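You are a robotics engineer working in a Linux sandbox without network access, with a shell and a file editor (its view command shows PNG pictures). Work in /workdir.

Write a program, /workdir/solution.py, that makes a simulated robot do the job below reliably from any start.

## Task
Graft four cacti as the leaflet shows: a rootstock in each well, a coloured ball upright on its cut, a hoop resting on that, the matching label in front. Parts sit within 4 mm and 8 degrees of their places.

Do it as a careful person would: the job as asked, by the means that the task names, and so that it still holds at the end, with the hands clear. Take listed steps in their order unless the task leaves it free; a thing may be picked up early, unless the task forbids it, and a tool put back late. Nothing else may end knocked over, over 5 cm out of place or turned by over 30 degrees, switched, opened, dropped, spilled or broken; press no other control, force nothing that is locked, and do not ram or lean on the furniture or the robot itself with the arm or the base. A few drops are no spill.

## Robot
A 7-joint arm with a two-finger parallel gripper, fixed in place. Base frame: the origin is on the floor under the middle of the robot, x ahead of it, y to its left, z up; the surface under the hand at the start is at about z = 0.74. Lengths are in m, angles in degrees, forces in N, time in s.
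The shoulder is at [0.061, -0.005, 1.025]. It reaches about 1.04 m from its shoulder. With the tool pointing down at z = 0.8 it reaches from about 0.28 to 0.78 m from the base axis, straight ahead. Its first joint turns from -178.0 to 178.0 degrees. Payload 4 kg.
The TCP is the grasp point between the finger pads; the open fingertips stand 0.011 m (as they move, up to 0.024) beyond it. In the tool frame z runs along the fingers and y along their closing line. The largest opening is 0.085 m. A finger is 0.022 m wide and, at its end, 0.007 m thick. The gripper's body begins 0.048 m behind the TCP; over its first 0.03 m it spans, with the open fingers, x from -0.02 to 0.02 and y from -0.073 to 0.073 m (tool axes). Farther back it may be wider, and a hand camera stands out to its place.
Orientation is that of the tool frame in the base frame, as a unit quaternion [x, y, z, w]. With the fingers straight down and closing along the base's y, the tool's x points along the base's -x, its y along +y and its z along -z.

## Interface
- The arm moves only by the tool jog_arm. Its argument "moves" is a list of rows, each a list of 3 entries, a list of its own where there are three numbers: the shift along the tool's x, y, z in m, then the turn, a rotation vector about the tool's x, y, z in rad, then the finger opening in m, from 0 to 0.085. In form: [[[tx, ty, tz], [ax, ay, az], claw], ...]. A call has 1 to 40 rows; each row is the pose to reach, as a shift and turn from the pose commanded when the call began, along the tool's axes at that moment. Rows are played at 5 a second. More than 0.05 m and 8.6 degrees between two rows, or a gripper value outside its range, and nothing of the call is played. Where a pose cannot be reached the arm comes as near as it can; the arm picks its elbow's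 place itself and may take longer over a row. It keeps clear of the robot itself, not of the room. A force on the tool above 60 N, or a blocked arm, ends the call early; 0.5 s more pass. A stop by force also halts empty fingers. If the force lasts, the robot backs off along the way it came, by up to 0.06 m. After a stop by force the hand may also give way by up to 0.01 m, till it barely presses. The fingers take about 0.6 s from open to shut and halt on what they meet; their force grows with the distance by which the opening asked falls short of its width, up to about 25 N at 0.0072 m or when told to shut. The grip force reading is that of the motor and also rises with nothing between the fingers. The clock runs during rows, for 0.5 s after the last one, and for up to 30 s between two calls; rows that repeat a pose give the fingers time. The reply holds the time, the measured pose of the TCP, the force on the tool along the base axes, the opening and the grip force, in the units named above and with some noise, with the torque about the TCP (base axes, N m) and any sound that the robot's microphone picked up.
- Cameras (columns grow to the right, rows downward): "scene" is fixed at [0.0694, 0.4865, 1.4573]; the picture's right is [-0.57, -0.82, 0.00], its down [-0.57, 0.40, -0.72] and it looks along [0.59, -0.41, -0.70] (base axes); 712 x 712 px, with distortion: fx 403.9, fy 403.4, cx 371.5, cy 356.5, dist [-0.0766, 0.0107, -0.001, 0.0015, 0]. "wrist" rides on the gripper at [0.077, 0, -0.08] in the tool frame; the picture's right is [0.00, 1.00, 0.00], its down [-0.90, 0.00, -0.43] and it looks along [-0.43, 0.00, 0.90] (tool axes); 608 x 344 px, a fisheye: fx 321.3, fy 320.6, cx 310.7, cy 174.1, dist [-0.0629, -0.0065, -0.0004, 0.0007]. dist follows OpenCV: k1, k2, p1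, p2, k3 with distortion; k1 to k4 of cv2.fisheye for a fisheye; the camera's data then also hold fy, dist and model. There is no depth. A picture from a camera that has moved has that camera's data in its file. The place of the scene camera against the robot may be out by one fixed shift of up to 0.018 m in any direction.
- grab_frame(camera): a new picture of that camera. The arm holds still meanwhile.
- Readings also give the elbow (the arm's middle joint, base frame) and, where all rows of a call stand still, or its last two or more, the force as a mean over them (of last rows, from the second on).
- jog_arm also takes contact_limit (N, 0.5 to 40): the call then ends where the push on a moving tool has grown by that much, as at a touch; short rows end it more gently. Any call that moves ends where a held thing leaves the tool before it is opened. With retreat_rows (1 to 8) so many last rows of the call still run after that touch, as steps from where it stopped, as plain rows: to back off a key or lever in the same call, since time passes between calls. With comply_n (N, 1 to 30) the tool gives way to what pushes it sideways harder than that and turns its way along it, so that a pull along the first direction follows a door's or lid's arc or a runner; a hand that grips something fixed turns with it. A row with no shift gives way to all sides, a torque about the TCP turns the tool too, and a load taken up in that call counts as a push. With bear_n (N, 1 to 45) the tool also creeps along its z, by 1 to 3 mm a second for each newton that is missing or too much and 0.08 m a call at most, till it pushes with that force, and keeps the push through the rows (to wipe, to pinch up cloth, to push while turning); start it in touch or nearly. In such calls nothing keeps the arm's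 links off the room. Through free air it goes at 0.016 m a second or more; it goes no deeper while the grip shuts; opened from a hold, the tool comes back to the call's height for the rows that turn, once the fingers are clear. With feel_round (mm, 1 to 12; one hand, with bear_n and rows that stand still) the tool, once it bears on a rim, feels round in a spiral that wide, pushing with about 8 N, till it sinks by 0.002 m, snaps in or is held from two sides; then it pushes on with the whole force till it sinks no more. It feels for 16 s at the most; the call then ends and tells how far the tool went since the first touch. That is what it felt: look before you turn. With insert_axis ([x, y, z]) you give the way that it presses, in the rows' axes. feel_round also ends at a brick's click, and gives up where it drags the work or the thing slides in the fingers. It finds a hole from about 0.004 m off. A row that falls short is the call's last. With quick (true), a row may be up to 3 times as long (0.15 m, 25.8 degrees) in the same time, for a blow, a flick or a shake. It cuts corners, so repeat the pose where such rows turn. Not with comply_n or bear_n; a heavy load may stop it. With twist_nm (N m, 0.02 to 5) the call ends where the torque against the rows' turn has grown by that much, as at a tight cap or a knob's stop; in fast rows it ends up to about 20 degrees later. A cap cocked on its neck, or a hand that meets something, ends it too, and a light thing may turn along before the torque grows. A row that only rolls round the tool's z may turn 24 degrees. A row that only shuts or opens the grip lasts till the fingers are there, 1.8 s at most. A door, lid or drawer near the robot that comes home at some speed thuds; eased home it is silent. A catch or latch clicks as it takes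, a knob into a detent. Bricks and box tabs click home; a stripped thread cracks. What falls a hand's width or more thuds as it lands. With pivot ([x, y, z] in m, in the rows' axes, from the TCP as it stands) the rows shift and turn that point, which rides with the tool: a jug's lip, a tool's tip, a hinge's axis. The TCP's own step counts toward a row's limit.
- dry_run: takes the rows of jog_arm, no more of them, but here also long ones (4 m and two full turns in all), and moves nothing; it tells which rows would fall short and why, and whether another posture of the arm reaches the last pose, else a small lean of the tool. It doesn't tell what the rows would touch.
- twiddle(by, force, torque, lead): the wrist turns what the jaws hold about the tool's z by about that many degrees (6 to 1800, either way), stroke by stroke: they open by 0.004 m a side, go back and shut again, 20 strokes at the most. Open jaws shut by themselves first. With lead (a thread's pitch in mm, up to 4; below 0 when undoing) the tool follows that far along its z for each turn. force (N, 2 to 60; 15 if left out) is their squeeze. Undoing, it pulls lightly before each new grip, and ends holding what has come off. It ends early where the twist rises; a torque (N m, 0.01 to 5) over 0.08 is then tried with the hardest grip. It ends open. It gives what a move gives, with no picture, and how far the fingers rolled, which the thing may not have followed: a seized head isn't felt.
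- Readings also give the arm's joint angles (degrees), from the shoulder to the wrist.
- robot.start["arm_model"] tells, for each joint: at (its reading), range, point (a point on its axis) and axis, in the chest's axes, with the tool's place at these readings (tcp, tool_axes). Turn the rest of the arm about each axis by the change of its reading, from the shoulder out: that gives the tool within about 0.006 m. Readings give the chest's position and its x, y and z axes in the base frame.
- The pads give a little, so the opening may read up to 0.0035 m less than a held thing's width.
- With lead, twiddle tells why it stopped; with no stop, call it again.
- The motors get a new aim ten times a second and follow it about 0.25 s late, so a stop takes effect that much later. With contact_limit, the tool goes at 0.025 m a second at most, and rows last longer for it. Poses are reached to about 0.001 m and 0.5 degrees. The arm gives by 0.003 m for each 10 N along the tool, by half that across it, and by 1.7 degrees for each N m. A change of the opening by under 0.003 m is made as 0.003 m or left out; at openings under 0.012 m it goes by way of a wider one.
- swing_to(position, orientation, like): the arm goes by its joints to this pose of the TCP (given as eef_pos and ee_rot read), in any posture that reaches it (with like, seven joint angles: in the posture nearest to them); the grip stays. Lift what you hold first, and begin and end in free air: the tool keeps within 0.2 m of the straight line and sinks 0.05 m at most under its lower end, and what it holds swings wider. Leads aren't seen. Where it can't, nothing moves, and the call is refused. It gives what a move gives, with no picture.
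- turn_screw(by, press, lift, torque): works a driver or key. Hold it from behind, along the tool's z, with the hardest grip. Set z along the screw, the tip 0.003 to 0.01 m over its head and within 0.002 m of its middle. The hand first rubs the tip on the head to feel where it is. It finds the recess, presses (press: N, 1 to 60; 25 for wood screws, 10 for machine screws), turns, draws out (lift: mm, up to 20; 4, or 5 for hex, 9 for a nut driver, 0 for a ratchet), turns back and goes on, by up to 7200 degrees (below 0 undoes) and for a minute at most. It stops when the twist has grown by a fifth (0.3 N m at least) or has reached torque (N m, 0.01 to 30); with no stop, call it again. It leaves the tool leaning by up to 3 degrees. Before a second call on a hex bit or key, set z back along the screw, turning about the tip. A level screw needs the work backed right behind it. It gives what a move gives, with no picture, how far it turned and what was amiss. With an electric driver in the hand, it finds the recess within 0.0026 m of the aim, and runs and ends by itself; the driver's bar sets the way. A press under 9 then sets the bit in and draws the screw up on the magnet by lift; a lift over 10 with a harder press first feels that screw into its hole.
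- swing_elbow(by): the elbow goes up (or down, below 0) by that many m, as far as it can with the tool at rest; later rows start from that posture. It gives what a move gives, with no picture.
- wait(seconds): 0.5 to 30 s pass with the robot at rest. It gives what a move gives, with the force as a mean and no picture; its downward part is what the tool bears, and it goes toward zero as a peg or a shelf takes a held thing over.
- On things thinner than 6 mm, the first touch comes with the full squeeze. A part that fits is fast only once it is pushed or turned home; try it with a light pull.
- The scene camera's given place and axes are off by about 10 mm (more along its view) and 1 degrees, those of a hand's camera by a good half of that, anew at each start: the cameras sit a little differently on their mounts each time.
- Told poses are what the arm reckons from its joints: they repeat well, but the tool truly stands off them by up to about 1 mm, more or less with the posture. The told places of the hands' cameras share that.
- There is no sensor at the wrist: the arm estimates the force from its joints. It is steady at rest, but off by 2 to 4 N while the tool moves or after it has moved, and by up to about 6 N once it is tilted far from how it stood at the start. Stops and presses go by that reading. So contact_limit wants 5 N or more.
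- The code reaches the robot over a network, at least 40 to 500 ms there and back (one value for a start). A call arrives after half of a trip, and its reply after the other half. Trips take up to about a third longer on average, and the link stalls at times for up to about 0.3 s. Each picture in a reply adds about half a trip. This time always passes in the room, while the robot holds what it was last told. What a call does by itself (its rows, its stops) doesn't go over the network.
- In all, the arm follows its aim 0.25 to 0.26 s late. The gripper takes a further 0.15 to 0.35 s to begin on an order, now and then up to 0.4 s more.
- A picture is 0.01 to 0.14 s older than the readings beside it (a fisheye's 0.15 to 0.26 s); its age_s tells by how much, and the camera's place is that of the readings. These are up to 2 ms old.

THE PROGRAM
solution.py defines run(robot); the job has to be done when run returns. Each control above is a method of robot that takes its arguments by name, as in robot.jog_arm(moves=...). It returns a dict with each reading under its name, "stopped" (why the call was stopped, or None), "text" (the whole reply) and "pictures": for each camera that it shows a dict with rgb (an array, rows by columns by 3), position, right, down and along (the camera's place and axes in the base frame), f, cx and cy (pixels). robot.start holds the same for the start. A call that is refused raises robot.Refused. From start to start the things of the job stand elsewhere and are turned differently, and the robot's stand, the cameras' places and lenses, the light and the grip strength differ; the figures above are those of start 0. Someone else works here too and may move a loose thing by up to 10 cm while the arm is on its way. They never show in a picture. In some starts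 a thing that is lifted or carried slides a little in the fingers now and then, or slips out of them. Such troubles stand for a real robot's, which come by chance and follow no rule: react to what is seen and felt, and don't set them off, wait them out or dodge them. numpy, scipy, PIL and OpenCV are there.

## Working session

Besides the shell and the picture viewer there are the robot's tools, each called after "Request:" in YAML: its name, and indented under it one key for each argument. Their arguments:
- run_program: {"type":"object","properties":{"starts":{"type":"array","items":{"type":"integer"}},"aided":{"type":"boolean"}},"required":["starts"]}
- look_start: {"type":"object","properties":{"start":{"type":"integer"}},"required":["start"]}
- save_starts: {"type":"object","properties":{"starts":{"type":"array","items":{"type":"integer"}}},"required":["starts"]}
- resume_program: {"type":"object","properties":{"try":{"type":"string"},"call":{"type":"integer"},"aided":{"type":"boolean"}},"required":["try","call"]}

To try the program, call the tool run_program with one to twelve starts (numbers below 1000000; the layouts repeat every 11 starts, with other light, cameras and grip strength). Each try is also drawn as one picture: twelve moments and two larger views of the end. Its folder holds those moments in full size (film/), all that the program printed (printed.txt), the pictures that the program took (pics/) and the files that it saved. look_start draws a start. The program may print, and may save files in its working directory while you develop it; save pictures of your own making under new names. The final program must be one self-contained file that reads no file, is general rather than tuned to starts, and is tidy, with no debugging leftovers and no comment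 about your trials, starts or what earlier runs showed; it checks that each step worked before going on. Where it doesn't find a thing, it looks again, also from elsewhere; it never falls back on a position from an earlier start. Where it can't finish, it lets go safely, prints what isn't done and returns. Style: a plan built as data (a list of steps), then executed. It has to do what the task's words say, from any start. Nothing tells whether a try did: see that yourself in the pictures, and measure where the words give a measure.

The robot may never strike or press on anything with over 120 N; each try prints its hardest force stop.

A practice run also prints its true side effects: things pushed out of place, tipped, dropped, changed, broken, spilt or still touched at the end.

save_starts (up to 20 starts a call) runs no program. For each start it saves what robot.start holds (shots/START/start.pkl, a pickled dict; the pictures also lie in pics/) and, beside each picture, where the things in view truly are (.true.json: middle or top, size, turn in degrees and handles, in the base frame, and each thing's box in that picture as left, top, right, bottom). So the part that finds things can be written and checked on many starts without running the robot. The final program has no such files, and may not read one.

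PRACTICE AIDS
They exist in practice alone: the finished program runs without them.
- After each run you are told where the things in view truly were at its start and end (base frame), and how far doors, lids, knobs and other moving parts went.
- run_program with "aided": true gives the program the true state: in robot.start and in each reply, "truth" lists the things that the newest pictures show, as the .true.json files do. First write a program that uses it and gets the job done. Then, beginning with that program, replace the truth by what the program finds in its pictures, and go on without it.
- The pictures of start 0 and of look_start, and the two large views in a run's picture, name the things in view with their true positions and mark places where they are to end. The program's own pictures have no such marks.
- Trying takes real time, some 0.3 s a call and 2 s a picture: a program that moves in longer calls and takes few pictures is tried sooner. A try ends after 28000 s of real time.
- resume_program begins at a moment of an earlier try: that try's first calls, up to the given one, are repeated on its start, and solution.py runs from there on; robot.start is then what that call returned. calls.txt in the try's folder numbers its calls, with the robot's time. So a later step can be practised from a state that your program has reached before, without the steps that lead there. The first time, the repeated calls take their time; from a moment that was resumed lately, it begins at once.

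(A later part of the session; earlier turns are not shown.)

Request:
run_program:
  starts: [1,2,3,4,5,7,8,9,10,11]
  aided: true

```text
start 1: the program ran to its end; ended at 46 s after 26 calls; force stops 0; side effects: none; picture: runs/008_start1/film.png
truly, at the start (base frame, m): potted rootstock middle [0.683, -0.02, 0.785], turned 15.0 degrees; red cactus ball middle [0.474, 0.1, 0.753], turned -82.0 degrees; grafting hoop middle [0.577, -0.455, 0.812], turned -1.0 degrees; red plant label middle [0.486, -0.501, 0.782], turned -91.0 degrees; potted rootstock middle [0.582, 0.05, 0.785], turned -82.0 degrees; yellow cactus ball middle [0.414, -0.012, 0.753], turned -102.0 degrees; grafting hoop middle [0.576, -0.504, 0.812], turned -1.0 degrees; potted rootstock middle [0.772, 0.04, 0.785], turned -104.0 degrees; pink cactus ball middle [0.56, 0.2, 0.753], turned 105.0 degrees; grafting hoop middle [0.575, -0.554, 0.812], turned -1.0 degrees; pink plant label middle [0.487, -0.451, 0.782], turned -91.0 degrees; potted rootstock middle [0.69, 0.11, 0.785], turned -77.0 degrees; orange cactus ball middle [0.587, 0.127, 0.753], turned -53.0 degrees; grafting hoop middle [0.574, -0.604, 0.812], turned -1.0 degrees; orange plant label middle [0.485, -0.551, 0.782], turned -91.0 degrees
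truly, at the end (base frame, m): potted rootstock middle [0.683, -0.02, 0.785], turned 15.0 degrees; red cactus ball middle [0.474, 0.1, 0.753], turned -82.0 degrees; potted rootstock middle [0.582, 0.05, 0.785], turned -82.0 degrees; yellow cactus ball middle [0.414, -0.012, 0.753], turned -102.0 degrees; potted rootstock middle [0.772, 0.04, 0.785], turned -104.0 degrees; pink cactus ball middle [0.56, 0.2, 0.753], turned 105.0 degrees; potted rootstock middle [0.69, 0.11, 0.785], turned -77.0 degrees; orange cactus ball middle [0.587, 0.127, 0.753], turned -53.0 degrees

start 2: the program crashed; ended at 38 s after 20 calls; force stops 0; side effects: none; picture: runs/008_start2/film.png
truly, at the start (base frame, m): potted rootstock middle [0.632, -0.327, 0.785], turned 116.0 degrees; red cactus ball middle [0.574, -0.196, 0.753], turned 39.0 degrees; grafting hoop middle [0.198, -0.622, 0.812], turned -54.0 degrees; red plant label middle [0.107, -0.577, 0.782], turned -144.0 degrees; potted rootstock middle [0.705, -0.297, 0.785], turned -130.0 degrees; yellow cactus ball middle [0.392, -0.263, 0.753], turned -132.0 degrees; grafting hoop middle [0.158, -0.652, 0.812], turned -54.0 degrees; yellow plant label middle [0.025, -0.636, 0.782], turned -144.0 degrees; potted rootstock middle [0.718, -0.447, 0.785], turned -142.0 degrees; pink cactus ball middle [0.664, -0.202, 0.753], turned -143.0 degrees; grafting hoop middle [0.117, -0.681, 0.812], turned -54.0 degrees; pink plant label middle [0.147, -0.548, 0.782], turned -144.0 degrees; potted rootstock middle [0.773, -0.361, 0.785], turned 113.0 degrees; orange cactus ball middle [0.523, -0.262, 0.753], turned -146.0 degrees; grafting hoop middle [0.076, -0.71, 0.812], turned -54.0 degrees; orange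 plant label middle [0.066, -0.606, 0.782], turned -144.0 degrees
truly, at the end (base frame, m): potted rootstock middle [0.632, -0.327, 0.785], turned 116.0 degrees; red cactus ball middle [0.574, -0.196, 0.753], turned 39.0 degrees; grafting hoop middle [0.198, -0.622, 0.812], turned -54.0 degrees; red plant label middle [0.107, -0.577, 0.782], turned -144.0 degrees; potted rootstock middle [0.705, -0.297, 0.785], turned -130.0 degrees; yellow cactus ball middle [0.392, -0.263, 0.753], turned -132.0 degrees; grafting hoop middle [0.158, -0.652, 0.812], turned -54.0 degrees; yellow plant label middle [0.025, -0.636, 0.782], turned -144.0 degrees; potted rootstock middle [0.718, -0.447, 0.785], turned -142.0 degrees; pink cactus ball middle [0.664, -0.202, 0.753], turned -143.0 degrees; grafting hoop middle [0.117, -0.681, 0.812], turned -54.0 degrees; pink plant label middle [0.147, -0.548, 0.782], turned -144.0 degrees; potted rootstock middle [0.773, -0.361, 0.785], turned 113.0 degrees; orange cactus ball middle [0.523, -0.262, 0.753], turned -146.0 degrees; grafting hoop middle [0.076, -0.71, 0.812], turned -54.0 degrees; orange plant label middle [0.066, -0.606, 0.782], turned -144.0 degrees
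Traceback (most recent call last):
  File "solution.py", line 446, in run
    try: _run(_Spy(robot))
         ~~~~^^^^^^^^^^^^^
  File "solution.py", line 406, in run
    look(0.05, 0.28, 1.0, 80)
    ~~~~^^^^^^^^^^^^^^^^^^^^^
  File "solution.py", line 394, in look
    arm.move(Pose(block.world([x, y, z]), block.yaw + h, t))
    ~~~~~~~~^^^^^^^^^^^^^^^^^^^^^^^^^^^^^^^^^^^^^^^^^^^^^^^^
  File "solution.py", line 386, in move
    raise Trouble("a pose is out of reach")
<run_path>.Trouble: a pose is out of reach

start 3: the program ran to its end; ended at 57 s after 26 calls; force stops 0; side effects: none; picture: runs/008_start3/film.png
truly, at the start (base frame, m): potted rootstock middle [0.659, 0.135, 0.785], turned 145.0 degrees; red cactus ball middle [0.509, 0.131, 0.753], turned -168.0 degrees; grafting hoop middle [0.539, -0.38, 0.812], turned -10.0 degrees; red plant label middle [0.442, -0.411, 0.782], turned -100.0 degrees; potted rootstock middle [0.656, 0.247, 0.785], turned -100.0 degrees; yellow cactus ball middle [0.585, 0.113, 0.753], turned -108.0 degrees; grafting hoop middle [0.53, -0.429, 0.812], turned -10.0 degrees; yellow plant label middle [0.424, -0.51, 0.782], turned -100.0 degrees; potted rootstock middle [0.788, 0.091, 0.785], turned -134.0 degrees; pink cactus ball middle [0.594, 0.328, 0.753], turned 55.0 degrees; grafting hoop middle [0.521, -0.479, 0.812], turned -10.0 degrees; pink plant label middle [0.451, -0.362, 0.782], turned -100.0 degrees; potted rootstock middle [0.85, 0.169, 0.785], turned -97.0 degrees; orange cactus ball middle [0.443, 0.119, 0.753], turned -70.0 degrees; grafting hoop middle [0.512, -0.528, 0.812], turned -10.0 degrees; orange plant label middle [0.433, -0.461, 0.782], turned -100.0 degrees
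truly, at the end (base frame, m): potted rootstock middle [0.659, 0.135, 0.785], turned 145.0 degrees; red cactus ball middle [0.509, 0.131, 0.753], turned -168.0 degrees; grafting hoop middle [0.539, -0.38, 0.812], turned -10.0 degrees; red plant label middle [0.442, -0.411, 0.782], turned -100.0 degrees; potted rootstock middle [0.656, 0.247, 0.785], turned -100.0 degrees; yellow cactus ball middle [0.585, 0.113, 0.753], turned -108.0 degrees; grafting hoop middle [0.53, -0.429, 0.812], turned -10.0 degrees; yellow plant label middle [0.424, -0.51, 0.782], turned -100.0 degrees; potted rootstock middle [0.788, 0.091, 0.785], turned -134.0 degrees; pink cactus ball middle [0.594, 0.328, 0.753], turned 55.0 degrees; grafting hoop middle [0.521, -0.479, 0.812], turned -10.0 degrees; pink plant label middle [0.451, -0.362, 0.782], turned -100.0 degrees; potted rootstock middle [0.85, 0.169, 0.785], turned -97.0 degrees; orange cactus ball middle [0.443, 0.119, 0.753], turned -70.0 degrees; grafting hoop middle [0.512, -0.528, 0.812], turned -10.0 degrees; orange plant label middle [0.433, -0.461, 0.782], turned -100.0 degrees

start 4: the program crashed; ended at 35 s after 11 calls; force stops 0; side effects: none; picture: runs/008_start4/film.png
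truly, at the start (base frame, m): potted rootstock middle [0.602, 0.267, 0.785], turned -17.0 degrees; red cactus ball middle [0.488, 0.351, 0.753], turned -81.0 degrees; grafting hoop middle [0.645, -0.247, 0.812], turned 7.0 degrees; red plant label middle [0.562, -0.306, 0.782], turned -83.0 degrees; potted rootstock middle [0.559, 0.405, 0.785], turned -79.0 degrees; yellow cactus ball middle [0.497, 0.241, 0.753], turned -69.0 degrees; grafting hoop middle [0.652, -0.296, 0.812], turned 7.0 degrees; yellow plant label middle [0.575, -0.405, 0.782], turned -83.0 degrees; potted rootstock middle [0.706, 0.209, 0.785], turned -94.0 degrees; pink cactus ball middle [0.424, 0.46, 0.753], turned -10.0 degrees; grafting hoop middle [0.658, -0.346, 0.812], turned 7.0 degrees; pink plant label middle [0.556, -0.256, 0.782], turned -83.0 degrees; potted rootstock middle [0.684, 0.314, 0.785], turned -99.0 degrees; orange cactus ball middle [0.406, 0.204, 0.753], turned -101.0 degrees; grafting hoop middle [0.664, -0.396, 0.812], turned 7.0 degrees; orange plant label middle [0.569, -0.356, 0.782], turned -83.0 degrees
truly, at the end (base frame, m): potted rootstock middle [0.602, 0.267, 0.785], turned -17.0 degrees; red cactus ball middle [0.488, 0.351, 0.753], turned -81.0 degrees; grafting hoop middle [0.645, -0.247, 0.812], turned 7.0 degrees; red plant label middle [0.562, -0.306, 0.782], turned -83.0 degrees; potted rootstock middle [0.559, 0.405, 0.785], turned -79.0 degrees; yellow cactus ball middle [0.497, 0.241, 0.753], turned -69.0 degrees; grafting hoop middle [0.652, -0.296, 0.812], turned 7.0 degrees; yellow plant label middle [0.575, -0.405, 0.782], turned -83.0 degrees; pink cactus ball middle [0.424, 0.46, 0.753], turned -10.0 degrees; grafting hoop middle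 [0.658, -0.346, 0.812], turned 7.0 degrees; pink plant label middle [0.556, -0.256, 0.782], turned -83.0 degrees; potted rootstock middle [0.684, 0.314, 0.785], turned -99.0 degrees; orange cactus ball middle [0.406, 0.204, 0.753], turned -101.0 degrees; grafting hoop middle [0.664, -0.396, 0.812], turned 7.0 degrees; orange plant label middle [0.569, -0.356, 0.782], turned -83.0 degrees; leaflet middle [0.889, 0.171, 0.873], turned -86.0 degrees
Traceback (most recent call last):
  File "solution.py", line 446, in run
    try: _run(_Spy(robot))
         ~~~~^^^^^^^^^^^^^
  File "solution.py", line 401, in run
    mount, block = calibrate(views, block)
                   ~~~~~~~~~^^^^^^^^^^^^^^
  File "solution.py", line 254, in calibrate
    raise Trouble("the block's holes are not seen well enough to calibrate the camera")
<run_path>.Trouble: the block's holes are not seen well enough to calibrate the camera

start 5: the program ran to its end; ended at 48 s after 26 calls; force stops 0; side effects: none; picture: runs/008_start5/film.png
truly, at the start (base frame, m): potted rootstock middle [0.613, 0.084, 0.785], turned -21.0 degrees; red cactus ball middle [0.419, 0.072, 0.753], turned -95.0 degrees; grafting hoop middle [0.577, -0.434, 0.812], turned 0.0 degrees; red plant label middle [0.487, -0.482, 0.782], turned -90.0 degrees; potted rootstock middle [0.591, 0.221, 0.785], turned -91.0 degrees; yellow cactus ball middle [0.386, -0.022, 0.753], turned 22.0 degrees; grafting hoop middle [0.577, -0.484, 0.812], turned 0.0 degrees; potted rootstock middle [0.69, 0.069, 0.785], turned -99.0 degrees; pink cactus ball middle [0.597, 0.297, 0.753], turned -86.0 degrees; grafting hoop middle [0.577, -0.534, 0.812], turned 0.0 degrees; pink plant label middle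 [0.487, -0.432, 0.782], turned -90.0 degrees; potted rootstock middle [0.712, 0.215, 0.785], turned -110.0 degrees; orange cactus ball middle [0.53, 0.158, 0.753], turned -102.0 degrees; grafting hoop middle [0.577, -0.584, 0.812], turned 0.0 degrees; orange plant label middle [0.487, -0.532, 0.782], turned -90.0 degrees
truly, at the end (base frame, m): potted rootstock middle [0.613, 0.084, 0.785], turned -21.0 degrees; red cactus ball middle [0.419, 0.072, 0.753], turned -95.0 degrees; potted rootstock middle [0.591, 0.221, 0.785], turned -91.0 degrees; yellow cactus ball middle [0.386, -0.022, 0.753], turned 22.0 degrees; potted rootstock middle [0.69, 0.069, 0.785], turned -99.0 degrees; pink cactus ball middle [0.597, 0.297, 0.753], turned -86.0 degrees; potted rootstock middle [0.712, 0.215, 0.785], turned -110.0 degrees; orange cactus ball middle [0.53, 0.158, 0.753], turned -102.0 degrees

start 7: the program ran to its end; ended at 39 s after 26 calls; force stops 0; side effects: none; picture: runs/008_start7/film.png
truly, at the start (base frame, m): potted rootstock middle [0.624, 0.231, 0.785], turned -112.0 degrees; red cactus ball middle [0.514, 0.338, 0.753], turned -78.0 degrees; grafting hoop middle [0.654, -0.265, 0.812], turned 4.0 degrees; red plant label middle [0.568, -0.32, 0.782], turned -86.0 degrees; potted rootstock middle [0.627, 0.379, 0.785], turned -38.0 degrees; yellow cactus ball middle [0.429, 0.139, 0.753], turned -104.0 degrees; grafting hoop middle [0.658, -0.315, 0.812], turned 4.0 degrees; yellow plant label middle [0.575, -0.42, 0.782], turned -86.0 degrees; potted rootstock middle [0.751, 0.274, 0.785], turned -69.0 degrees; pink cactus ball middle [0.467, 0.445, 0.753], turned -123.0 degrees; grafting hoop middle [0.661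, -0.365, 0.812], turned 4.0 degrees; pink plant label middle [0.564, -0.27, 0.782], turned -86.0 degrees; potted rootstock middle [0.754, 0.378, 0.785], turned -106.0 degrees; orange cactus ball middle [0.423, 0.24, 0.753], turned -123.0 degrees; grafting hoop middle [0.665, -0.415, 0.812], turned 4.0 degrees; orange plant label middle [0.571, -0.37, 0.782], turned -86.0 degrees
truly, at the end (base frame, m): potted rootstock middle [0.624, 0.231, 0.785], turned -112.0 degrees; red cactus ball middle [0.514, 0.338, 0.753], turned -78.0 degrees; grafting hoop middle [0.654, -0.265, 0.812], turned 4.0 degrees; red plant label middle [0.568, -0.32, 0.782], turned -86.0 degrees; potted rootstock middle [0.627, 0.379, 0.785], turned -38.0 degrees; yellow cactus ball middle [0.429, 0.139, 0.753], turned -104.0 degrees; grafting hoop middle [0.658, -0.315, 0.812], turned 4.0 degrees; yellow plant label middle [0.575, -0.42, 0.782], turned -86.0 degrees; potted rootstock middle [0.751, 0.274, 0.785], turned -69.0 degrees; pink cactus ball middle [0.467, 0.445, 0.753], turned -123.0 degrees; grafting hoop middle [0.661, -0.365, 0.812], turned 4.0 degrees; pink plant label middle [0.564, -0.27, 0.782], turned -86.0 degrees; potted rootstock middle [0.754, 0.378, 0.785], turned -106.0 degrees; orange cactus ball middle [0.423, 0.24, 0.753], turned -123.0 degrees; grafting hoop middle [0.665, -0.415, 0.812], turned 4.0 degrees; orange plant label middle [0.571, -0.37, 0.782], turned -86.0 degrees

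start 8: the program ran to its end; ended at 48 s after 26 calls; force stops 0; side effects: none; picture: runs/008_start8/film.png
truly, at the start (base frame, m): potted rootstock middle [0.621, 0.067, 0.785], turned -117.0 degrees; red cactus ball middle [0.484, 0.23, 0.753], turned -127.0 degrees; grafting hoop middle [0.533, -0.427, 0.812], turned -9.0 degrees; red plant label middle [0.437, -0.46, 0.782], turned -99.0 degrees; potted rootstock middle [0.651, 0.166, 0.785], turned -90.0 degrees; yellow cactus ball middle [0.444, 0.078, 0.753], turned 107.0 degrees; grafting hoop middle [0.525, -0.476, 0.812], turned -9.0 degrees; yellow plant label middle [0.421, -0.559, 0.782], turned -99.0 degrees; potted rootstock middle [0.703, -0.006, 0.785], turned -95.0 degrees; pink cactus ball middle [0.579, 0.256, 0.753], turned -122.0 degrees; grafting hoop middle [0.517, -0.525, 0.812], turned -9.0 degrees; pink plant label middle [0.445, -0.411, 0.782], turned -99.0 degrees; potted rootstock middle [0.741, 0.176, 0.785], turned 143.0 degrees; orange cactus ball middle [0.543, 0.1, 0.753], turned -96.0 degrees; grafting hoop middle [0.509, -0.575, 0.812], turned -9.0 degrees; orange plant label middle [0.429, -0.509, 0.782], turned -99.0 degrees
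truly, at the end (base frame, m): potted rootstock middle [0.621, 0.067, 0.785], turned -117.0 degrees; red cactus ball middle [0.484, 0.23, 0.753], turned -127.0 degrees; grafting hoop middle [0.533, -0.427, 0.812], turned -9.0 degrees; red plant label middle [0.437, -0.46, 0.782], turned -99.0 degrees; potted rootstock middle [0.651, 0.166, 0.785], turned -90.0 degrees; yellow cactus ball middle [0.444, 0.078, 0.753], turned 107.0 degrees; grafting hoop middle [0.525, -0.476, 0.812], turned -9.0 degrees; yellow plant label middle [0.421, -0.559, 0.782], turned -99.0 degrees; potted rootstock middle [0.703, -0.006, 0.785], turned -95.0 degrees; pink cactus ball middle [0.579, 0.256, 0.753], turned -122.0 degrees; grafting hoop middle [0.517, -0.525, 0.812], turned -9.0 degrees; pink plant label middle [0.445, -0.411, 0.782], turned -99.0 degrees; potted rootstock middle [0.741, 0.176, 0.785], turned 143.0 degrees; orange cactus ball middle [0.543, 0.1, 0.753], turned -96.0 degrees; grafting hoop middle [0.509, -0.575, 0.812], turned -9.0 degrees

start 9: the program ran to its end; ended at 43 s after 26 calls; force stops 0; side effects: none; picture: runs/008_start9/film.png
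truly, at the start (base frame, m): potted rootstock middle [0.765, 0.01, 0.785], turned -131.0 degrees; red cactus ball middle [0.626, 0.108, 0.753], turned -100.0 degrees; grafting hoop middle [0.542, -0.381, 0.812], turned -10.0 degrees; red plant label middle [0.445, -0.412, 0.782], turned -100.0 degrees; potted rootstock middle [0.646, 0.195, 0.785], turned -80.0 degrees; yellow cactus ball middle [0.549, 0.118, 0.753], turned 4.0 degrees; grafting hoop middle [0.533, -0.43, 0.812], turned -10.0 degrees; yellow plant label middle [0.427, -0.51, 0.782], turned -100.0 degrees; potted rootstock middle [0.725, 0.107, 0.785], turned 52.0 degrees; pink cactus ball middle [0.695, 0.331, 0.753], turned -103.0 degrees; grafting hoop middle [0.524, -0.479, 0.812], turned -10.0 degrees; pink plant label middle [0.454, -0.363, 0.782], turned -100.0 degrees; potted rootstock middle [0.854, 0.117, 0.785], turned 62.0 degrees; orange cactus ball middle [0.448, 0.108, 0.753], turned -133.0 degrees; grafting hoop middle [0.515, -0.528, 0.812], turned -10.0 degrees; orange plant label middle [0.436, -0.461, 0.782], turned -100.0 degrees
truly, at the end (base frame, m): potted rootstock middle [0.765, 0.01, 0.785], turned -131.0 degrees; red cactus ball middle [0.626, 0.108, 0.753], turned -100.0 degrees; grafting hoop middle [0.542, -0.381, 0.812], turned -10.0 degrees; red plant label middle [0.445, -0.412, 0.782], turned -100.0 degrees; potted rootstock middle [0.646, 0.195, 0.785], turned -80.0 degrees; yellow cactus ball middle [0.549, 0.118, 0.753], turned 4.0 degrees; grafting hoop middle [0.533, -0.43, 0.812], turned -10.0 degrees; potted rootstock middle [0.725, 0.107, 0.785], turned 52.0 degrees; pink cactus ball middle [0.695, 0.331, 0.753], turned -103.0 degrees; grafting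 hoop middle [0.524, -0.479, 0.812], turned -10.0 degrees; pink plant label middle [0.454, -0.363, 0.782], turned -100.0 degrees; potted rootstock middle [0.854, 0.117, 0.785], turned 62.0 degrees; orange cactus ball middle [0.448, 0.108, 0.753], turned -133.0 degrees; grafting hoop middle [0.515, -0.528, 0.812], turned -10.0 degrees

start 10: the program ran to its end; ended at 45 s after 26 calls; force stops 0; side effects: none; picture: runs/008_start10/film.png
truly, at the start (base frame, m): potted rootstock middle [0.615, 0.065, 0.785], turned -97.0 degrees; red cactus ball middle [0.426, 0.084, 0.753], turned -90.0 degrees; grafting hoop middle [0.567, -0.428, 0.812], turned -4.0 degrees; red plant label middle [0.473, -0.469, 0.782], turned -94.0 degrees; potted rootstock middle [0.624, 0.209, 0.785], turned -123.0 degrees; yellow cactus ball middle [0.484, 0.059, 0.753], turned -127.0 degrees; grafting hoop middle [0.563, -0.478, 0.812], turned -4.0 degrees; yellow plant label middle [0.466, -0.569, 0.782], turned -94.0 degrees; potted rootstock middle [0.719, 0.008, 0.785], turned 79.0 degrees; pink cactus ball middle [0.638, 0.3, 0.753], turned 145.0 degrees; grafting hoop middle [0.559, -0.527, 0.812], turned -4.0 degrees; pink plant label middle [0.477, -0.419, 0.782], turned -94.0 degrees; potted rootstock middle [0.704, 0.138, 0.785], turned -86.0 degrees; orange cactus ball middle [0.623, 0.128, 0.753], turned -125.0 degrees; grafting hoop middle [0.555, -0.577, 0.812], turned -4.0 degrees; orange plant label middle [0.47, -0.519, 0.782], turned -94.0 degrees
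truly, at the end (base frame, m): potted rootstock middle [0.615, 0.065, 0.785], turned -97.0 degrees; red cactus ball middle [0.426, 0.084, 0.753], turned -90.0 degrees; grafting hoop middle [0.567, -0.428, 0.812], turned -4.0 degrees; red plant label middle [0.473, -0.469, 0.782], turned -94.0 degrees; potted rootstock middle [0.624, 0.209, 0.785], turned -123.0 degrees; yellow cactus ball middle [0.484, 0.059, 0.753], turned -127.0 degrees; grafting hoop middle [0.563, -0.478, 0.812], turned -4.0 degrees; yellow plant label middle [0.466, -0.569, 0.782], turned -94.0 degrees; potted rootstock middle [0.719, 0.008, 0.785], turned 79.0 degrees; pink cactus ball middle [0.638, 0.3, 0.753], turned 145.0 degrees; grafting hoop middle [0.559, -0.527, 0.812], turned -4.0 degrees; pink plant label middle [0.477, -0.419, 0.782], turned -94.0 degrees; potted rootstock middle [0.704, 0.138, 0.785], turned -86.0 degrees; orange cactus ball middle [0.623, 0.128, 0.753], turned -125.0 degrees; grafting hoop middle [0.555, -0.577, 0.812], turned -4.0 degrees; orange plant label middle [0.47, -0.519, 0.782], turned -94.0 degrees

start 11: the program crashed; ended at 0 s after 0 calls; force stops 0; side effects: none; picture: runs/008_start11/film.png
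truly, at the start (base frame, m): potted rootstock middle [0.776, -0.052, 0.785], turned -69.0 degrees; red cactus ball middle [0.553, 0.107, 0.753], turned -122.0 degrees; grafting hoop middle [0.553, -0.415, 0.812], turned -13.0 degrees; red plant label middle [0.455, -0.442, 0.782], turned -103.0 degrees; potted rootstock middle [0.714, 0.206, 0.785], turned -80.0 degrees; yellow cactus ball middle [0.619, 0.06, 0.753], turned -114.0 degrees; grafting hoop middle [0.542, -0.464, 0.812], turned -13.0 degrees; yellow plant label middle [0.432, -0.539, 0.782], turned -103.0 degrees; potted rootstock middle [0.782, 0.088, 0.785], turned -95.0 degrees; pink cactus ball middle [0.577, 0.167, 0.753], turned -79.0 degrees; grafting hoop middle [0.53, -0.513, 0.812], turned -13.0 degrees; pink plant label middle [0.466, -0.393, 0.782], turned -103.0 degrees; potted rootstock middle [0.842, 0.152, 0.785], turned -110.0 degrees; orange cactus ball middle [0.538, 0.05, 0.753], turned -127.0 degrees; grafting hoop middle [0.519, -0.561, 0.812], turned -13.0 degrees; orange plant label middle [0.443, -0.49, 0.782], turned -103.0 degrees
truly, at the end (base frame, m): potted rootstock middle [0.776, -0.052, 0.785], turned -69.0 degrees; red cactus ball middle [0.553, 0.107, 0.753], turned -122.0 degrees; grafting hoop middle [0.553, -0.415, 0.812], turned -13.0 degrees; red plant label middle [0.455, -0.442, 0.782], turned -103.0 degrees; potted rootstock middle [0.714, 0.206, 0.785], turned -80.0 degrees; yellow cactus ball middle [0.619, 0.06, 0.753], turned -114.0 degrees; grafting hoop middle [0.542, -0.464, 0.812], turned -13.0 degrees; yellow plant label middle [0.432, -0.539, 0.782], turned -103.0 degrees; potted rootstock middle [0.782, 0.088, 0.785], turned -95.0 degrees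; pink cactus ball middle [0.577, 0.167, 0.753], turned -79.0 degrees; grafting hoop middle [0.53, -0.513, 0.812], turned -13.0 degrees; pink plant label middle [0.466, -0.393, 0.782], turned -103.0 degrees; potted rootstock middle [0.842, 0.152, 0.785], turned -110.0 degrees; orange cactus ball middle [0.538, 0.05, 0.753], turned -127.0 degrees; grafting hoop middle [0.519, -0.561, 0.812], turned -13.0 degrees; orange plant label middle [0.443, -0.49, 0.782], turned -103.0 degrees
Traceback (most recent call last):
  File "solution.py", line 446, in run
    try: _run(_Spy(robot))
         ~~~~^^^^^^^^^^^^^
  File "solution.py", line 396, in run
    arm.swing(Pose(block.world([-0.02, 0, 1.0]), block.yaw + 20))
                   ^^^^^^^^^^^
AttributeError: 'NoneType' object has no attribute 'world'
```

```bash
cd /workdir; for D in $(ls -d runs/* | tail -10); do echo $D $(grep -v pic $D/out.txt | tail -n +3); done
```

```text
runs/008_start1 calib [-0.7 -2.2 6.5] [ 0.06 0.05 -0.42] F(0.5779 -0.1918 -1.08) [12, 6, 10, 9] 0.2368
runs/008_start10 calib [-1.3 0.4 2.4] [ 0.15 -0.23 -0.11] F(0.5812 -0.1654 -3.89) [12, 6, 10, 9] 0.1824
runs/008_start11 try: _run(_Spy(robot)) ~~~~^^^^^^^^^^^^^ File "solution.py", line 396, in run arm.swing(Pose(block.world([-0.02, 0, 1.0]), block.yaw + 20)) ^^^^^^^^^^^ AttributeError: 'NoneType' object has no attribute 'world'
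runs/008_start2 calib [-3.2 0.4 -0.6] [-0.82 0.2 0.11] F(0.4079 -0.4663 -54.92) [12, 6, 10, 11] 0.3656 Traceback (most recent call last): File "solution.py", line 446, in run try: _run(_Spy(robot)) ~~~~^^^^^^^^^^^^^ File "solution.py", line 406, in run look(0.05, 0.28, 1.0, 80) ~~~~^^^^^^^^^^^^^^^^^^^^^ File "solution.py", line 394, in look arm.move(Pose(block.world([x, y, z]), block.yaw + h, t)) ~~~~~~~~^^^^^^^^^^^^^^^^^^^^^^^^^^^^^^^^^^^^^^^^^^^^^^^^ File "solution.py", line 386, in move raise Trouble("a pose is out of reach") <run_path>.Trouble: a pose is out of reach
runs/008_start3 calib [-2.4 -2.9 2.1] [-0.91 -0.09 0.5 ] F(0.5797 -0.1222 -11.34) [12, 6, 10, 9] 0.3621
runs/008_start4 Traceback (most recent call last): File "solution.py", line 446, in run try: _run(_Spy(robot)) ~~~~^^^^^^^^^^^^^ File "solution.py", line 401, in run mount, block = calibrate(views, block) ~~~~~~~~~^^^^^^^^^^^^^^ File "solution.py", line 254, in calibrate raise Trouble("the block's holes are not seen well enough to calibrate the camera") <run_path>.Trouble: the block's holes are not seen well enough to calibrate the camera
runs/008_start5 calib [ 0.6 -5.9 1.3] [-0.24 0.62 0.51] F(0.5717 -0.1722 -0.34) [12, 6, 11, 10] 0.2821
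runs/008_start7 calib [-4.1 -6. -6. ] [-0.28 0.08 0.69] F(0.6293 -0.0052 3.87) [12, 6, 11, 6, 10] 0.3463
runs/008_start8 calib [-1.7 -0.6 5.5] [-0.26 -0.71 0.44] F(0.5693 -0.1673 -9.13) [12, 6, 10, 9] 0.2339
runs/008_start9 calib [ 1.4 -2.2 6.2] [-0.19 0.61 -0.15] F(0.5847 -0.1214 -10.52) [12, 6, 10, 8] 0.303
```

```bash
cd /workdir && ls && for f in src/*.py; do echo "=== $f"; cat $f; done
```

```text
dev
pics
runs
shots
solution.py
src
start0
v
=== src/00_head.py
"""Graft a row of four cacti: rootstocks, balls, hoops and labels, in the leaflet's order.

Lengths are in m and angles in degrees. The frames of the block and the rack have
x towards the back of the table, y to the left along the row and z as in the base frame.
"""
from dataclasses import dataclass, replace

import cv2
import numpy as np
from scipy.optimize import least_squares
from scipy.spatial.transform import Rotation

UP = np.array([0.0, 0.0, 1.0])

# The table, the block and the rack.
TABLE = 0.74
WOOD_TOP = 0.774
WELL_FLOOR = 0.750
CHAMFER = 0.0015
WELLS_Y = 0.08 * np.array([1.5, 0.5, -0.5, -1.5])
LEG_X = 0.038
SLOT_X = -0.066

=== src/10_geometry.py

class Trouble(Exception):
    """A step did not go as it should."""


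# ---------------------------------------------------------------- geometry

def turn(axis, angle):
    return Rotation.from_euler(axis, angle, degrees=True).as_matrix()


def at_height(point, z):
    return np.array([point[0], point[1], z])


def unit(vectors):
    return vectors / (np.linalg.norm(vectors, axis=-1, keepdims=True) + 1e-12)


@dataclass(frozen=True)
class Frame:
    """Where something stands on the table, and how it is turned."""
    x: float
    y: float
    yaw: float

    @property
    def axes(self):
        return turn("z", self.yaw)

    def world(self, local):
        return np.asarray(local, float) @ self.axes.T + [self.x, self.y, 0.0]

    def local(self, world):
        return (np.asarray(world, float) - [self.x, self.y, 0.0]) @ self.axes


@dataclass(frozen=True)
class Pose:
    """The hand: its camera looks towards `heading`, and its fingers lean that way by `tilt`."""
    place: np.ndarray
    heading: float
    tilt: float = 0.0

    @property
    def axes(self):
        return turn("z", self.heading) @ turn("y", 180.0 - self.tilt)

    def shifted(self, by):
        return replace(self, place=self.place + by)

    def raised_to(self, z):
        return replace(self, place=at_height(self.place, z))

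    @staticmethod
    def bringing(tool_point, target, heading, tilt=0.0):
        """The pose that brings a point given in the tool frame to `target`."""
        pose = Pose(np.asarray(target, float), heading, tilt)
        return pose.shifted(-pose.axes @ np.asarray(tool_point, float))

=== src/20_view.py

# ---------------------------------------------------------------- cameras

class View:
    """A picture together with the model of the camera that took it."""

    def __init__(self, picture, mount=np.zeros(6)):
        self.rgb = np.asarray(picture["rgb"]).astype(np.float32)
        self.focal = np.array([picture["f"], picture.get("fy", picture["f"])])
        self.middle = np.array([picture["cx"], picture["cy"]])
        self.dist = np.array(picture.get("dist", np.zeros(5)), float)
        self.fisheye = picture.get("model") == "fisheye"
        axes = np.array([picture["right"], picture["down"], picture["along"]], float).T
        self.told_axes = Rotation.from_matrix(axes).as_matrix()
        self.told_place = np.array(picture["position"], float)
        self.correct(mount)

    def correct(self, mount):
        """Allow for the camera's shift and turn on its mount (in its own axes)."""
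        self.place = self.told_place + self.told_axes @ mount[:3]
        self.axes = self.told_axes @ Rotation.from_rotvec(mount[3:]).as_matrix()

    def project(self, points):
        q = (np.asarray(points, float) - self.place) @ self.axes
        k = self.dist
        if self.fisheye:
            r = np.hypot(q[..., 0], q[..., 1]) + 1e-12
            t = np.minimum(np.arctan2(r, q[..., 2]), 1.6)
            flat = q[..., :2] * (t * np.polyval([*k[3::-1], 1], t * t) / r)[..., None]
        else:
            x, y = np.moveaxis(q[..., :2] / np.maximum(q[..., 2:], 1e-3), -1, 0)
            s = x * x + y * y
            gain = np.polyval([k[4], k[1], k[0], 1], s)
            flat = np.stack([x * gain + 2 * k[2] * x * y + k[3] * (s + 2 * x * x),
                             y * gain + 2 * k[3] * x * y + k[2] * (s + 2 * y * y)], -1)
        return flat * self.focal + self.middle

    def rays(self, pixels):
        """Directions in the base frame of the hand camera's pixels."""
        flat = (np.asarray(pixels, float) - self.middle) / self.focal
        bent = np.linalg.norm(flat, axis=-1, keepdims=True)
        t = bent
        for _ in range(10):
            t = bent / np.polyval([*self.dist[3::-1], 1], t * t)
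        return np.concatenate([np.sin(t) * unit(flat), np.cos(t)], -1) @ self.axes.T

    def on_level(self, pixels, z):
        """Where the pixels' rays meet the level plane at height z."""
        rays = self.rays(pixels)
        return self.place + rays * (z - self.place[2]) / np.minimum(rays[..., 2:], -1e-3)

    def sees(self, pixels, margin=2):
        height, width = self.rgb.shape[:2]
        u, v = pixels[..., 0], pixels[..., 1]
        inside = (u > margin) & (u < width - 1 - margin) & (v > margin) & (v < height - 1 - margin)
        if self.fisheye:
            inside &= np.linalg.norm((pixels - self.middle) / self.focal, axis=-1) < 0.93
        return inside

    def level_map(self, xs, ys, z, frame=Frame(0.0, 0.0, 0.0)):
        """The picture as it falls on a level plane (rows by ys, columns by xs), and what is seen."""
        grid = np.stack([*np.meshgrid(xs, ys), np.full((len(ys), len(xs)), z)], -1)
        pixels = self.project(frame.world(grid))
        return sample(self.rgb, pixels), self.sees(pixels)


def sample(image, pixels):
    pixels = pixels.astype(np.float32)
    return cv2.remap(image, pixels[..., 0], pixels[..., 1], cv2.INTER_LINEAR,
                     borderMode=cv2.BORDER_REPLICATE)

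=== src/30_block.py

# ---------------------------------------------------------------- finding the block

HOLE, SLOT = (0.0027, 0.0027), (0.0015, 0.0065)
BLOCK_MARKS = [(x, y, size) for y in WELLS_Y
               for x, size in ((SLOT_X, SLOT), (-LEG_X, HOLE), (LEG_X, HOLE))]


def is_wood(rgb):
    red, green, blue = np.moveaxis(rgb, -1, 0)
    return (red > green) & (green > 1.15 * blue) & (green > 0.55 * red) & (red > 40)


def spot_block(view):
    """A rough frame of the block from its row of four dark wells, or None."""
    cell = 0.003
    xs, ys = np.arange(-0.3, 1.1, cell), np.arange(-1.0, 1.0, cell)
    rgb, seen = view.level_map(xs, ys, WOOD_TOP)
    light = cv2.GaussianBlur(np.log(rgb[..., 0] + rgb[..., 1] + 10), (0, 0), 1.0)

    def beside(image, distance, angle):
        dx, dy = distance / cell * turn("z", angle)[:2, 0]
        return cv2.warpAffine(image, np.float32([[1, 0, -dx], [0, 1, -dy]]), image.shape[::-1])

    rims = np.sort([beside(light, 0.031, a) - beside(light, 0.016, a) for a in range(0, 360, 30)], 0)
    wood = cv2.blur(is_wood(rgb).astype(np.float32), (21, 21))
    well = (np.clip(rims[:6].mean(0), 0, 0.4) * seen * wood).astype(np.float32)
    best, found = 0.4, None
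    for yaw in range(-90, 90, 2):
        row = np.array([beside(well, y, yaw + 90) for y in WELLS_Y])
        score = cv2.GaussianBlur(row.min(0) + row.mean(0), (0, 0), 1.0)
        j, i = np.unravel_index(score.argmax(), score.shape)
        if score[j, i] > best:
            faces_robot = turn("z", yaw)[:2, 0] @ [xs[i], ys[j]] > 0
            best, found = score[j, i], Frame(xs[i], ys[j], yaw if faces_robot else yaw + 180)
    return found


def find_marks(view, frame, marks, slack):
    """The dark holes and slots near their expected places: local points and their pixels."""
    cell, z = 0.00025, WOOD_TOP - CHAMFER
    points, pixels = [], []
    for x, y, (half_x, half_y) in marks:
        steepness = unit(view.place - frame.world([x, y, z]))[2]
        if steepness < 0.72:
            continue
        nx, ny, ns = (int((h + 0.003) / cell) for h in (half_x, half_y, slack - 0.003))
        gx, gy = np.meshgrid(np.arange(-nx, nx + 1) * cell, np.arange(-ny, ny + 1) * cell)
        if half_x == half_y:
            shape = np.hypot(gx, gy) > half_x
        else:
            shape = (abs(gx) > half_x) | (abs(gy) > half_y)
        xs, ys = (np.arange(-n - ns, n + ns + 1) * cell for n in (nx, ny))
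        rgb, seen = view.level_map(x + xs, y + ys, z, frame)
        if seen.mean() < 0.9:
            continue
        pattern = cv2.GaussianBlur(shape.astype(np.float32), (0, 0), 2.0)
        match = cv2.matchTemplate(rgb[..., 0] + rgb[..., 1], pattern, cv2.TM_CCOEFF_NORMED)
        j, i = np.unravel_index(match.argmax(), match.shape)
        if match[j, i] < 0.65 or not (0 < i < 2 * ns and 0 < j < 2 * ns):
            continue
        if is_wood(rgb[j:j + 2 * ny + 1, i:i + 2 * nx + 1])[pattern > 0.99].mean() < 0.97:
            continue
        dx = (i - ns + peak_offset(*match[j, i - 1:i + 2])) * cell
        dy = (j - ns + peak_offset(*match[j - 1:j + 2, i])) * cell
        points.append([x, y, z])
        pixels.append(view.project(frame.world([x + dx, y + dy, z])))
    return np.reshape(points, (-1, 3)), np.reshape(pixels, (-1, 2))


def peak_offset(before, peak, after):
    return 0.5 * (before - after) / np.minimum(before - 2 * peak + after, -1e-9)


def refine_frame(view, frame, marks, slack, least):
    """The frame fitted to the marks that this view shows, or None if it shows too few."""
    points, pixels = find_marks(view, frame, marks, slack)
    if len(points) < least:
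        return None

    def misses(v):
        miss = view.project(Frame(*v).world(points)) - pixels
        return np.append(miss, (v[2] - frame.yaw) * 0.01 / slack)

    fit = least_squares(misses, [frame.x, frame.y, frame.yaw], x_scale=[1e-3, 1e-3, 1],
                        loss="soft_l1", f_scale=0.7)
    return Frame(*fit.x) if np.median(abs(fit.fun)) < 2.5 else None


def calibrate(views, block):
    """Fit the hand camera's mount and the block's frame to views from several sides."""
    mount = np.zeros(6)
    for slack in (0.012, 0.004):
        sightings = []
        for view in views:
            own = refine_frame(view, block, BLOCK_MARKS, slack, 4)
            if own:
                sightings.append((view, *find_marks(view, own, BLOCK_MARKS, 0.005)))
        if len(sightings) < 3:
            raise Trouble("the block's holes are not seen well enough to calibrate the camera")

        def misses(v):
            rows = [v[:3] / 0.01, v[3:6] / 0.02]
            for view, points, pixels in sightings:
                view.correct(v[:6])
                rows.append((view.project(Frame(*v[6:]).world(points)) - pixels).ravel())
            return np.concatenate(rows)

        fit = least_squares(misses, [*mount, block.x, block.y, block.yaw], loss="soft_l1",
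                            x_scale=[1e-3] * 3 + [1e-2] * 3 + [1e-3, 1e-3, 1])
        mount, block = fit.x[:6], Frame(*fit.x[6:])
        for view in views:
            view.correct(mount)
    note('calib', np.round(mount[:3] * 1000, 1), np.round(np.degrees(mount[3:]), 2), block, [len(s[1]) for s in sightings], np.sqrt(np.mean(fit.fun ** 2)))  # DEV
    if np.median(abs(fit.fun)) > 1.5:
        raise Trouble("the views of the block do not agree")
    return mount, block

=== src/60_arm.py

# ---------------------------------------------------------------- the arm

class Dropped(Trouble):
    """The held part has left the fingers."""


class Arm:
    """Moves the hand through poses and keeps track of the pose that it was told."""

    def __init__(self, robot):
        self.robot = robot
        self.reading = robot.start
        self.opening = min(float(robot.start["opening"]), 0.085)
        model = robot.start["arm_model"]
        joints = np.array(model["point"]) + robot.start["chest position"]
        tcp = np.array(model["tcp"]) + robot.start["chest position"]
        self.shoulder = at_height(joints[0], joints[1][2])
        self.span = np.linalg.norm(joints[3] - joints[1]) + np.linalg.norm(joints[5] - joints[3])
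        self.hand_length = np.linalg.norm(tcp - joints[5])
        self.adopt_measured()

    @property
    def place(self):
        return np.array(self.reading["eef_pos"], float)

    @property
    def axes(self):
        return Rotation.from_quat(self.reading["ee_rot"]).as_matrix()

    def adopt_measured(self):
        self.aim_place, self.aim_axes = self.place, self.axes
        closing, along = self.axes[:, 1], self.axes[:, 2]
        heading = np.degrees(np.arctan2(-closing[0], closing[1]))
        tilt = np.degrees(np.arctan2(along @ turn("z", heading)[:, 0], -along[2]))
        pose = Pose(self.place, heading, tilt)
        wound = self.bearing(pose) + self.reading["joint angles"][6] + 180
        self.pose = replace(pose, heading=heading + 360 * round((wound - heading) / 360))

    def wrist(self, pose):
        return pose.place - self.hand_length * pose.axes[:, 2] - self.shoulder

    def bearing(self, pose):
        x, y, _ = self.wrist(pose)
        return np.degrees(np.arctan2(y, x))

    def reaches(self, pose):
        return 0.3 < np.linalg.norm(self.wrist(pose)) < self.span - 0.014

    def unwound(self, pose):
        """The same pose with the heading that keeps the last joint off its stop."""
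        lowest = self.bearing(pose) - 30
        return replace(pose, heading=lowest + (pose.heading - lowest) % 360)

    def swing(self, pose):
        """Go to a pose in free air with the elbow up."""
        pose = self.unwound(pose)
        bearing = self.bearing(pose)
        like = [bearing, 30, 0, 80, 0, 70, np.clip(pose.heading - bearing - 180, -170, 170)]
        try:
            self.reading = self.robot.swing_to(
                position=pose.place.tolist(), like=[float(a) for a in like],
                orientation=Rotation.from_matrix(pose.axes).as_quat().tolist())
            self.adopt_measured()
        except self.robot.Refused:
            note('swing refused')  # DEV
            pass
        self.move(pose)

    def path(self, goals, speed):
        """Poses five to the second along straight, eased legs through the goals."""
        poses, here = [], self.pose
        for goal in map(self.unwound, goals):
            shift = goal.place - here.place
            spin, lean = goal.heading - here.heading, goal.tilt - here.tilt
            steps = max(np.linalg.norm(shift) / (0.2 * speed), np.hypot(spin, lean) / 8.0)
            paces = np.ones(int(np.ceil(steps + 1e-9)))
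            if speed > 0.05 and len(paces) > 1:
                paces = np.concatenate([[0.35], paces, [0.35]])
            poses += [Pose(here.place + s * shift, here.heading + s * spin, here.tilt + s * lean)
                      for s in np.cumsum(paces) / paces.sum()]
            here = goal
        return poses

    def play(self, poses, **options):
        """Play the poses; returns why the arm stopped early, or None."""
        for first in range(0, len(poses), 40):
            batch = poses[first:first + 40]
            rows = [[((pose.place - self.aim_place) @ self.aim_axes).tolist(),
                     Rotation.from_matrix(self.aim_axes.T @ pose.axes).as_rotvec().tolist(),
                     self.opening] for pose in batch]
            self.reading = self.robot.jog_arm(moves=rows, **options)
            stopped = self.reading["stopped"]
            if stopped:
                self.adopt_measured()
                if "left the tool" in stopped:
                    raise Dropped("it slipped out of the fingers")
                return stopped
            self.pose = batch[-1]
            self.aim_place, self.aim_axes = self.pose.place, self.pose.axes
        return None

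    def move(self, *goals, speed=0.2, opening=None):
        """Move through free air."""
        if opening is not None:
            self.opening = opening
        stopped = self.play(self.path(goals, speed))
        if stopped:
            raise Trouble(f"the arm was held up ({stopped})")
        miss = self.place - self.aim_place
        twist = Rotation.from_matrix(self.axes @ self.aim_axes.T).as_rotvec()
        if np.linalg.norm(miss) > 0.006 or np.linalg.norm(twist) > 0.04:
            self.adopt_measured()
            raise Trouble("a pose is out of reach")
        self.aim_place = self.aim_place + 0.4 * miss
        self.aim_axes = Rotation.from_rotvec(0.4 * twist).as_matrix() @ self.aim_axes
```

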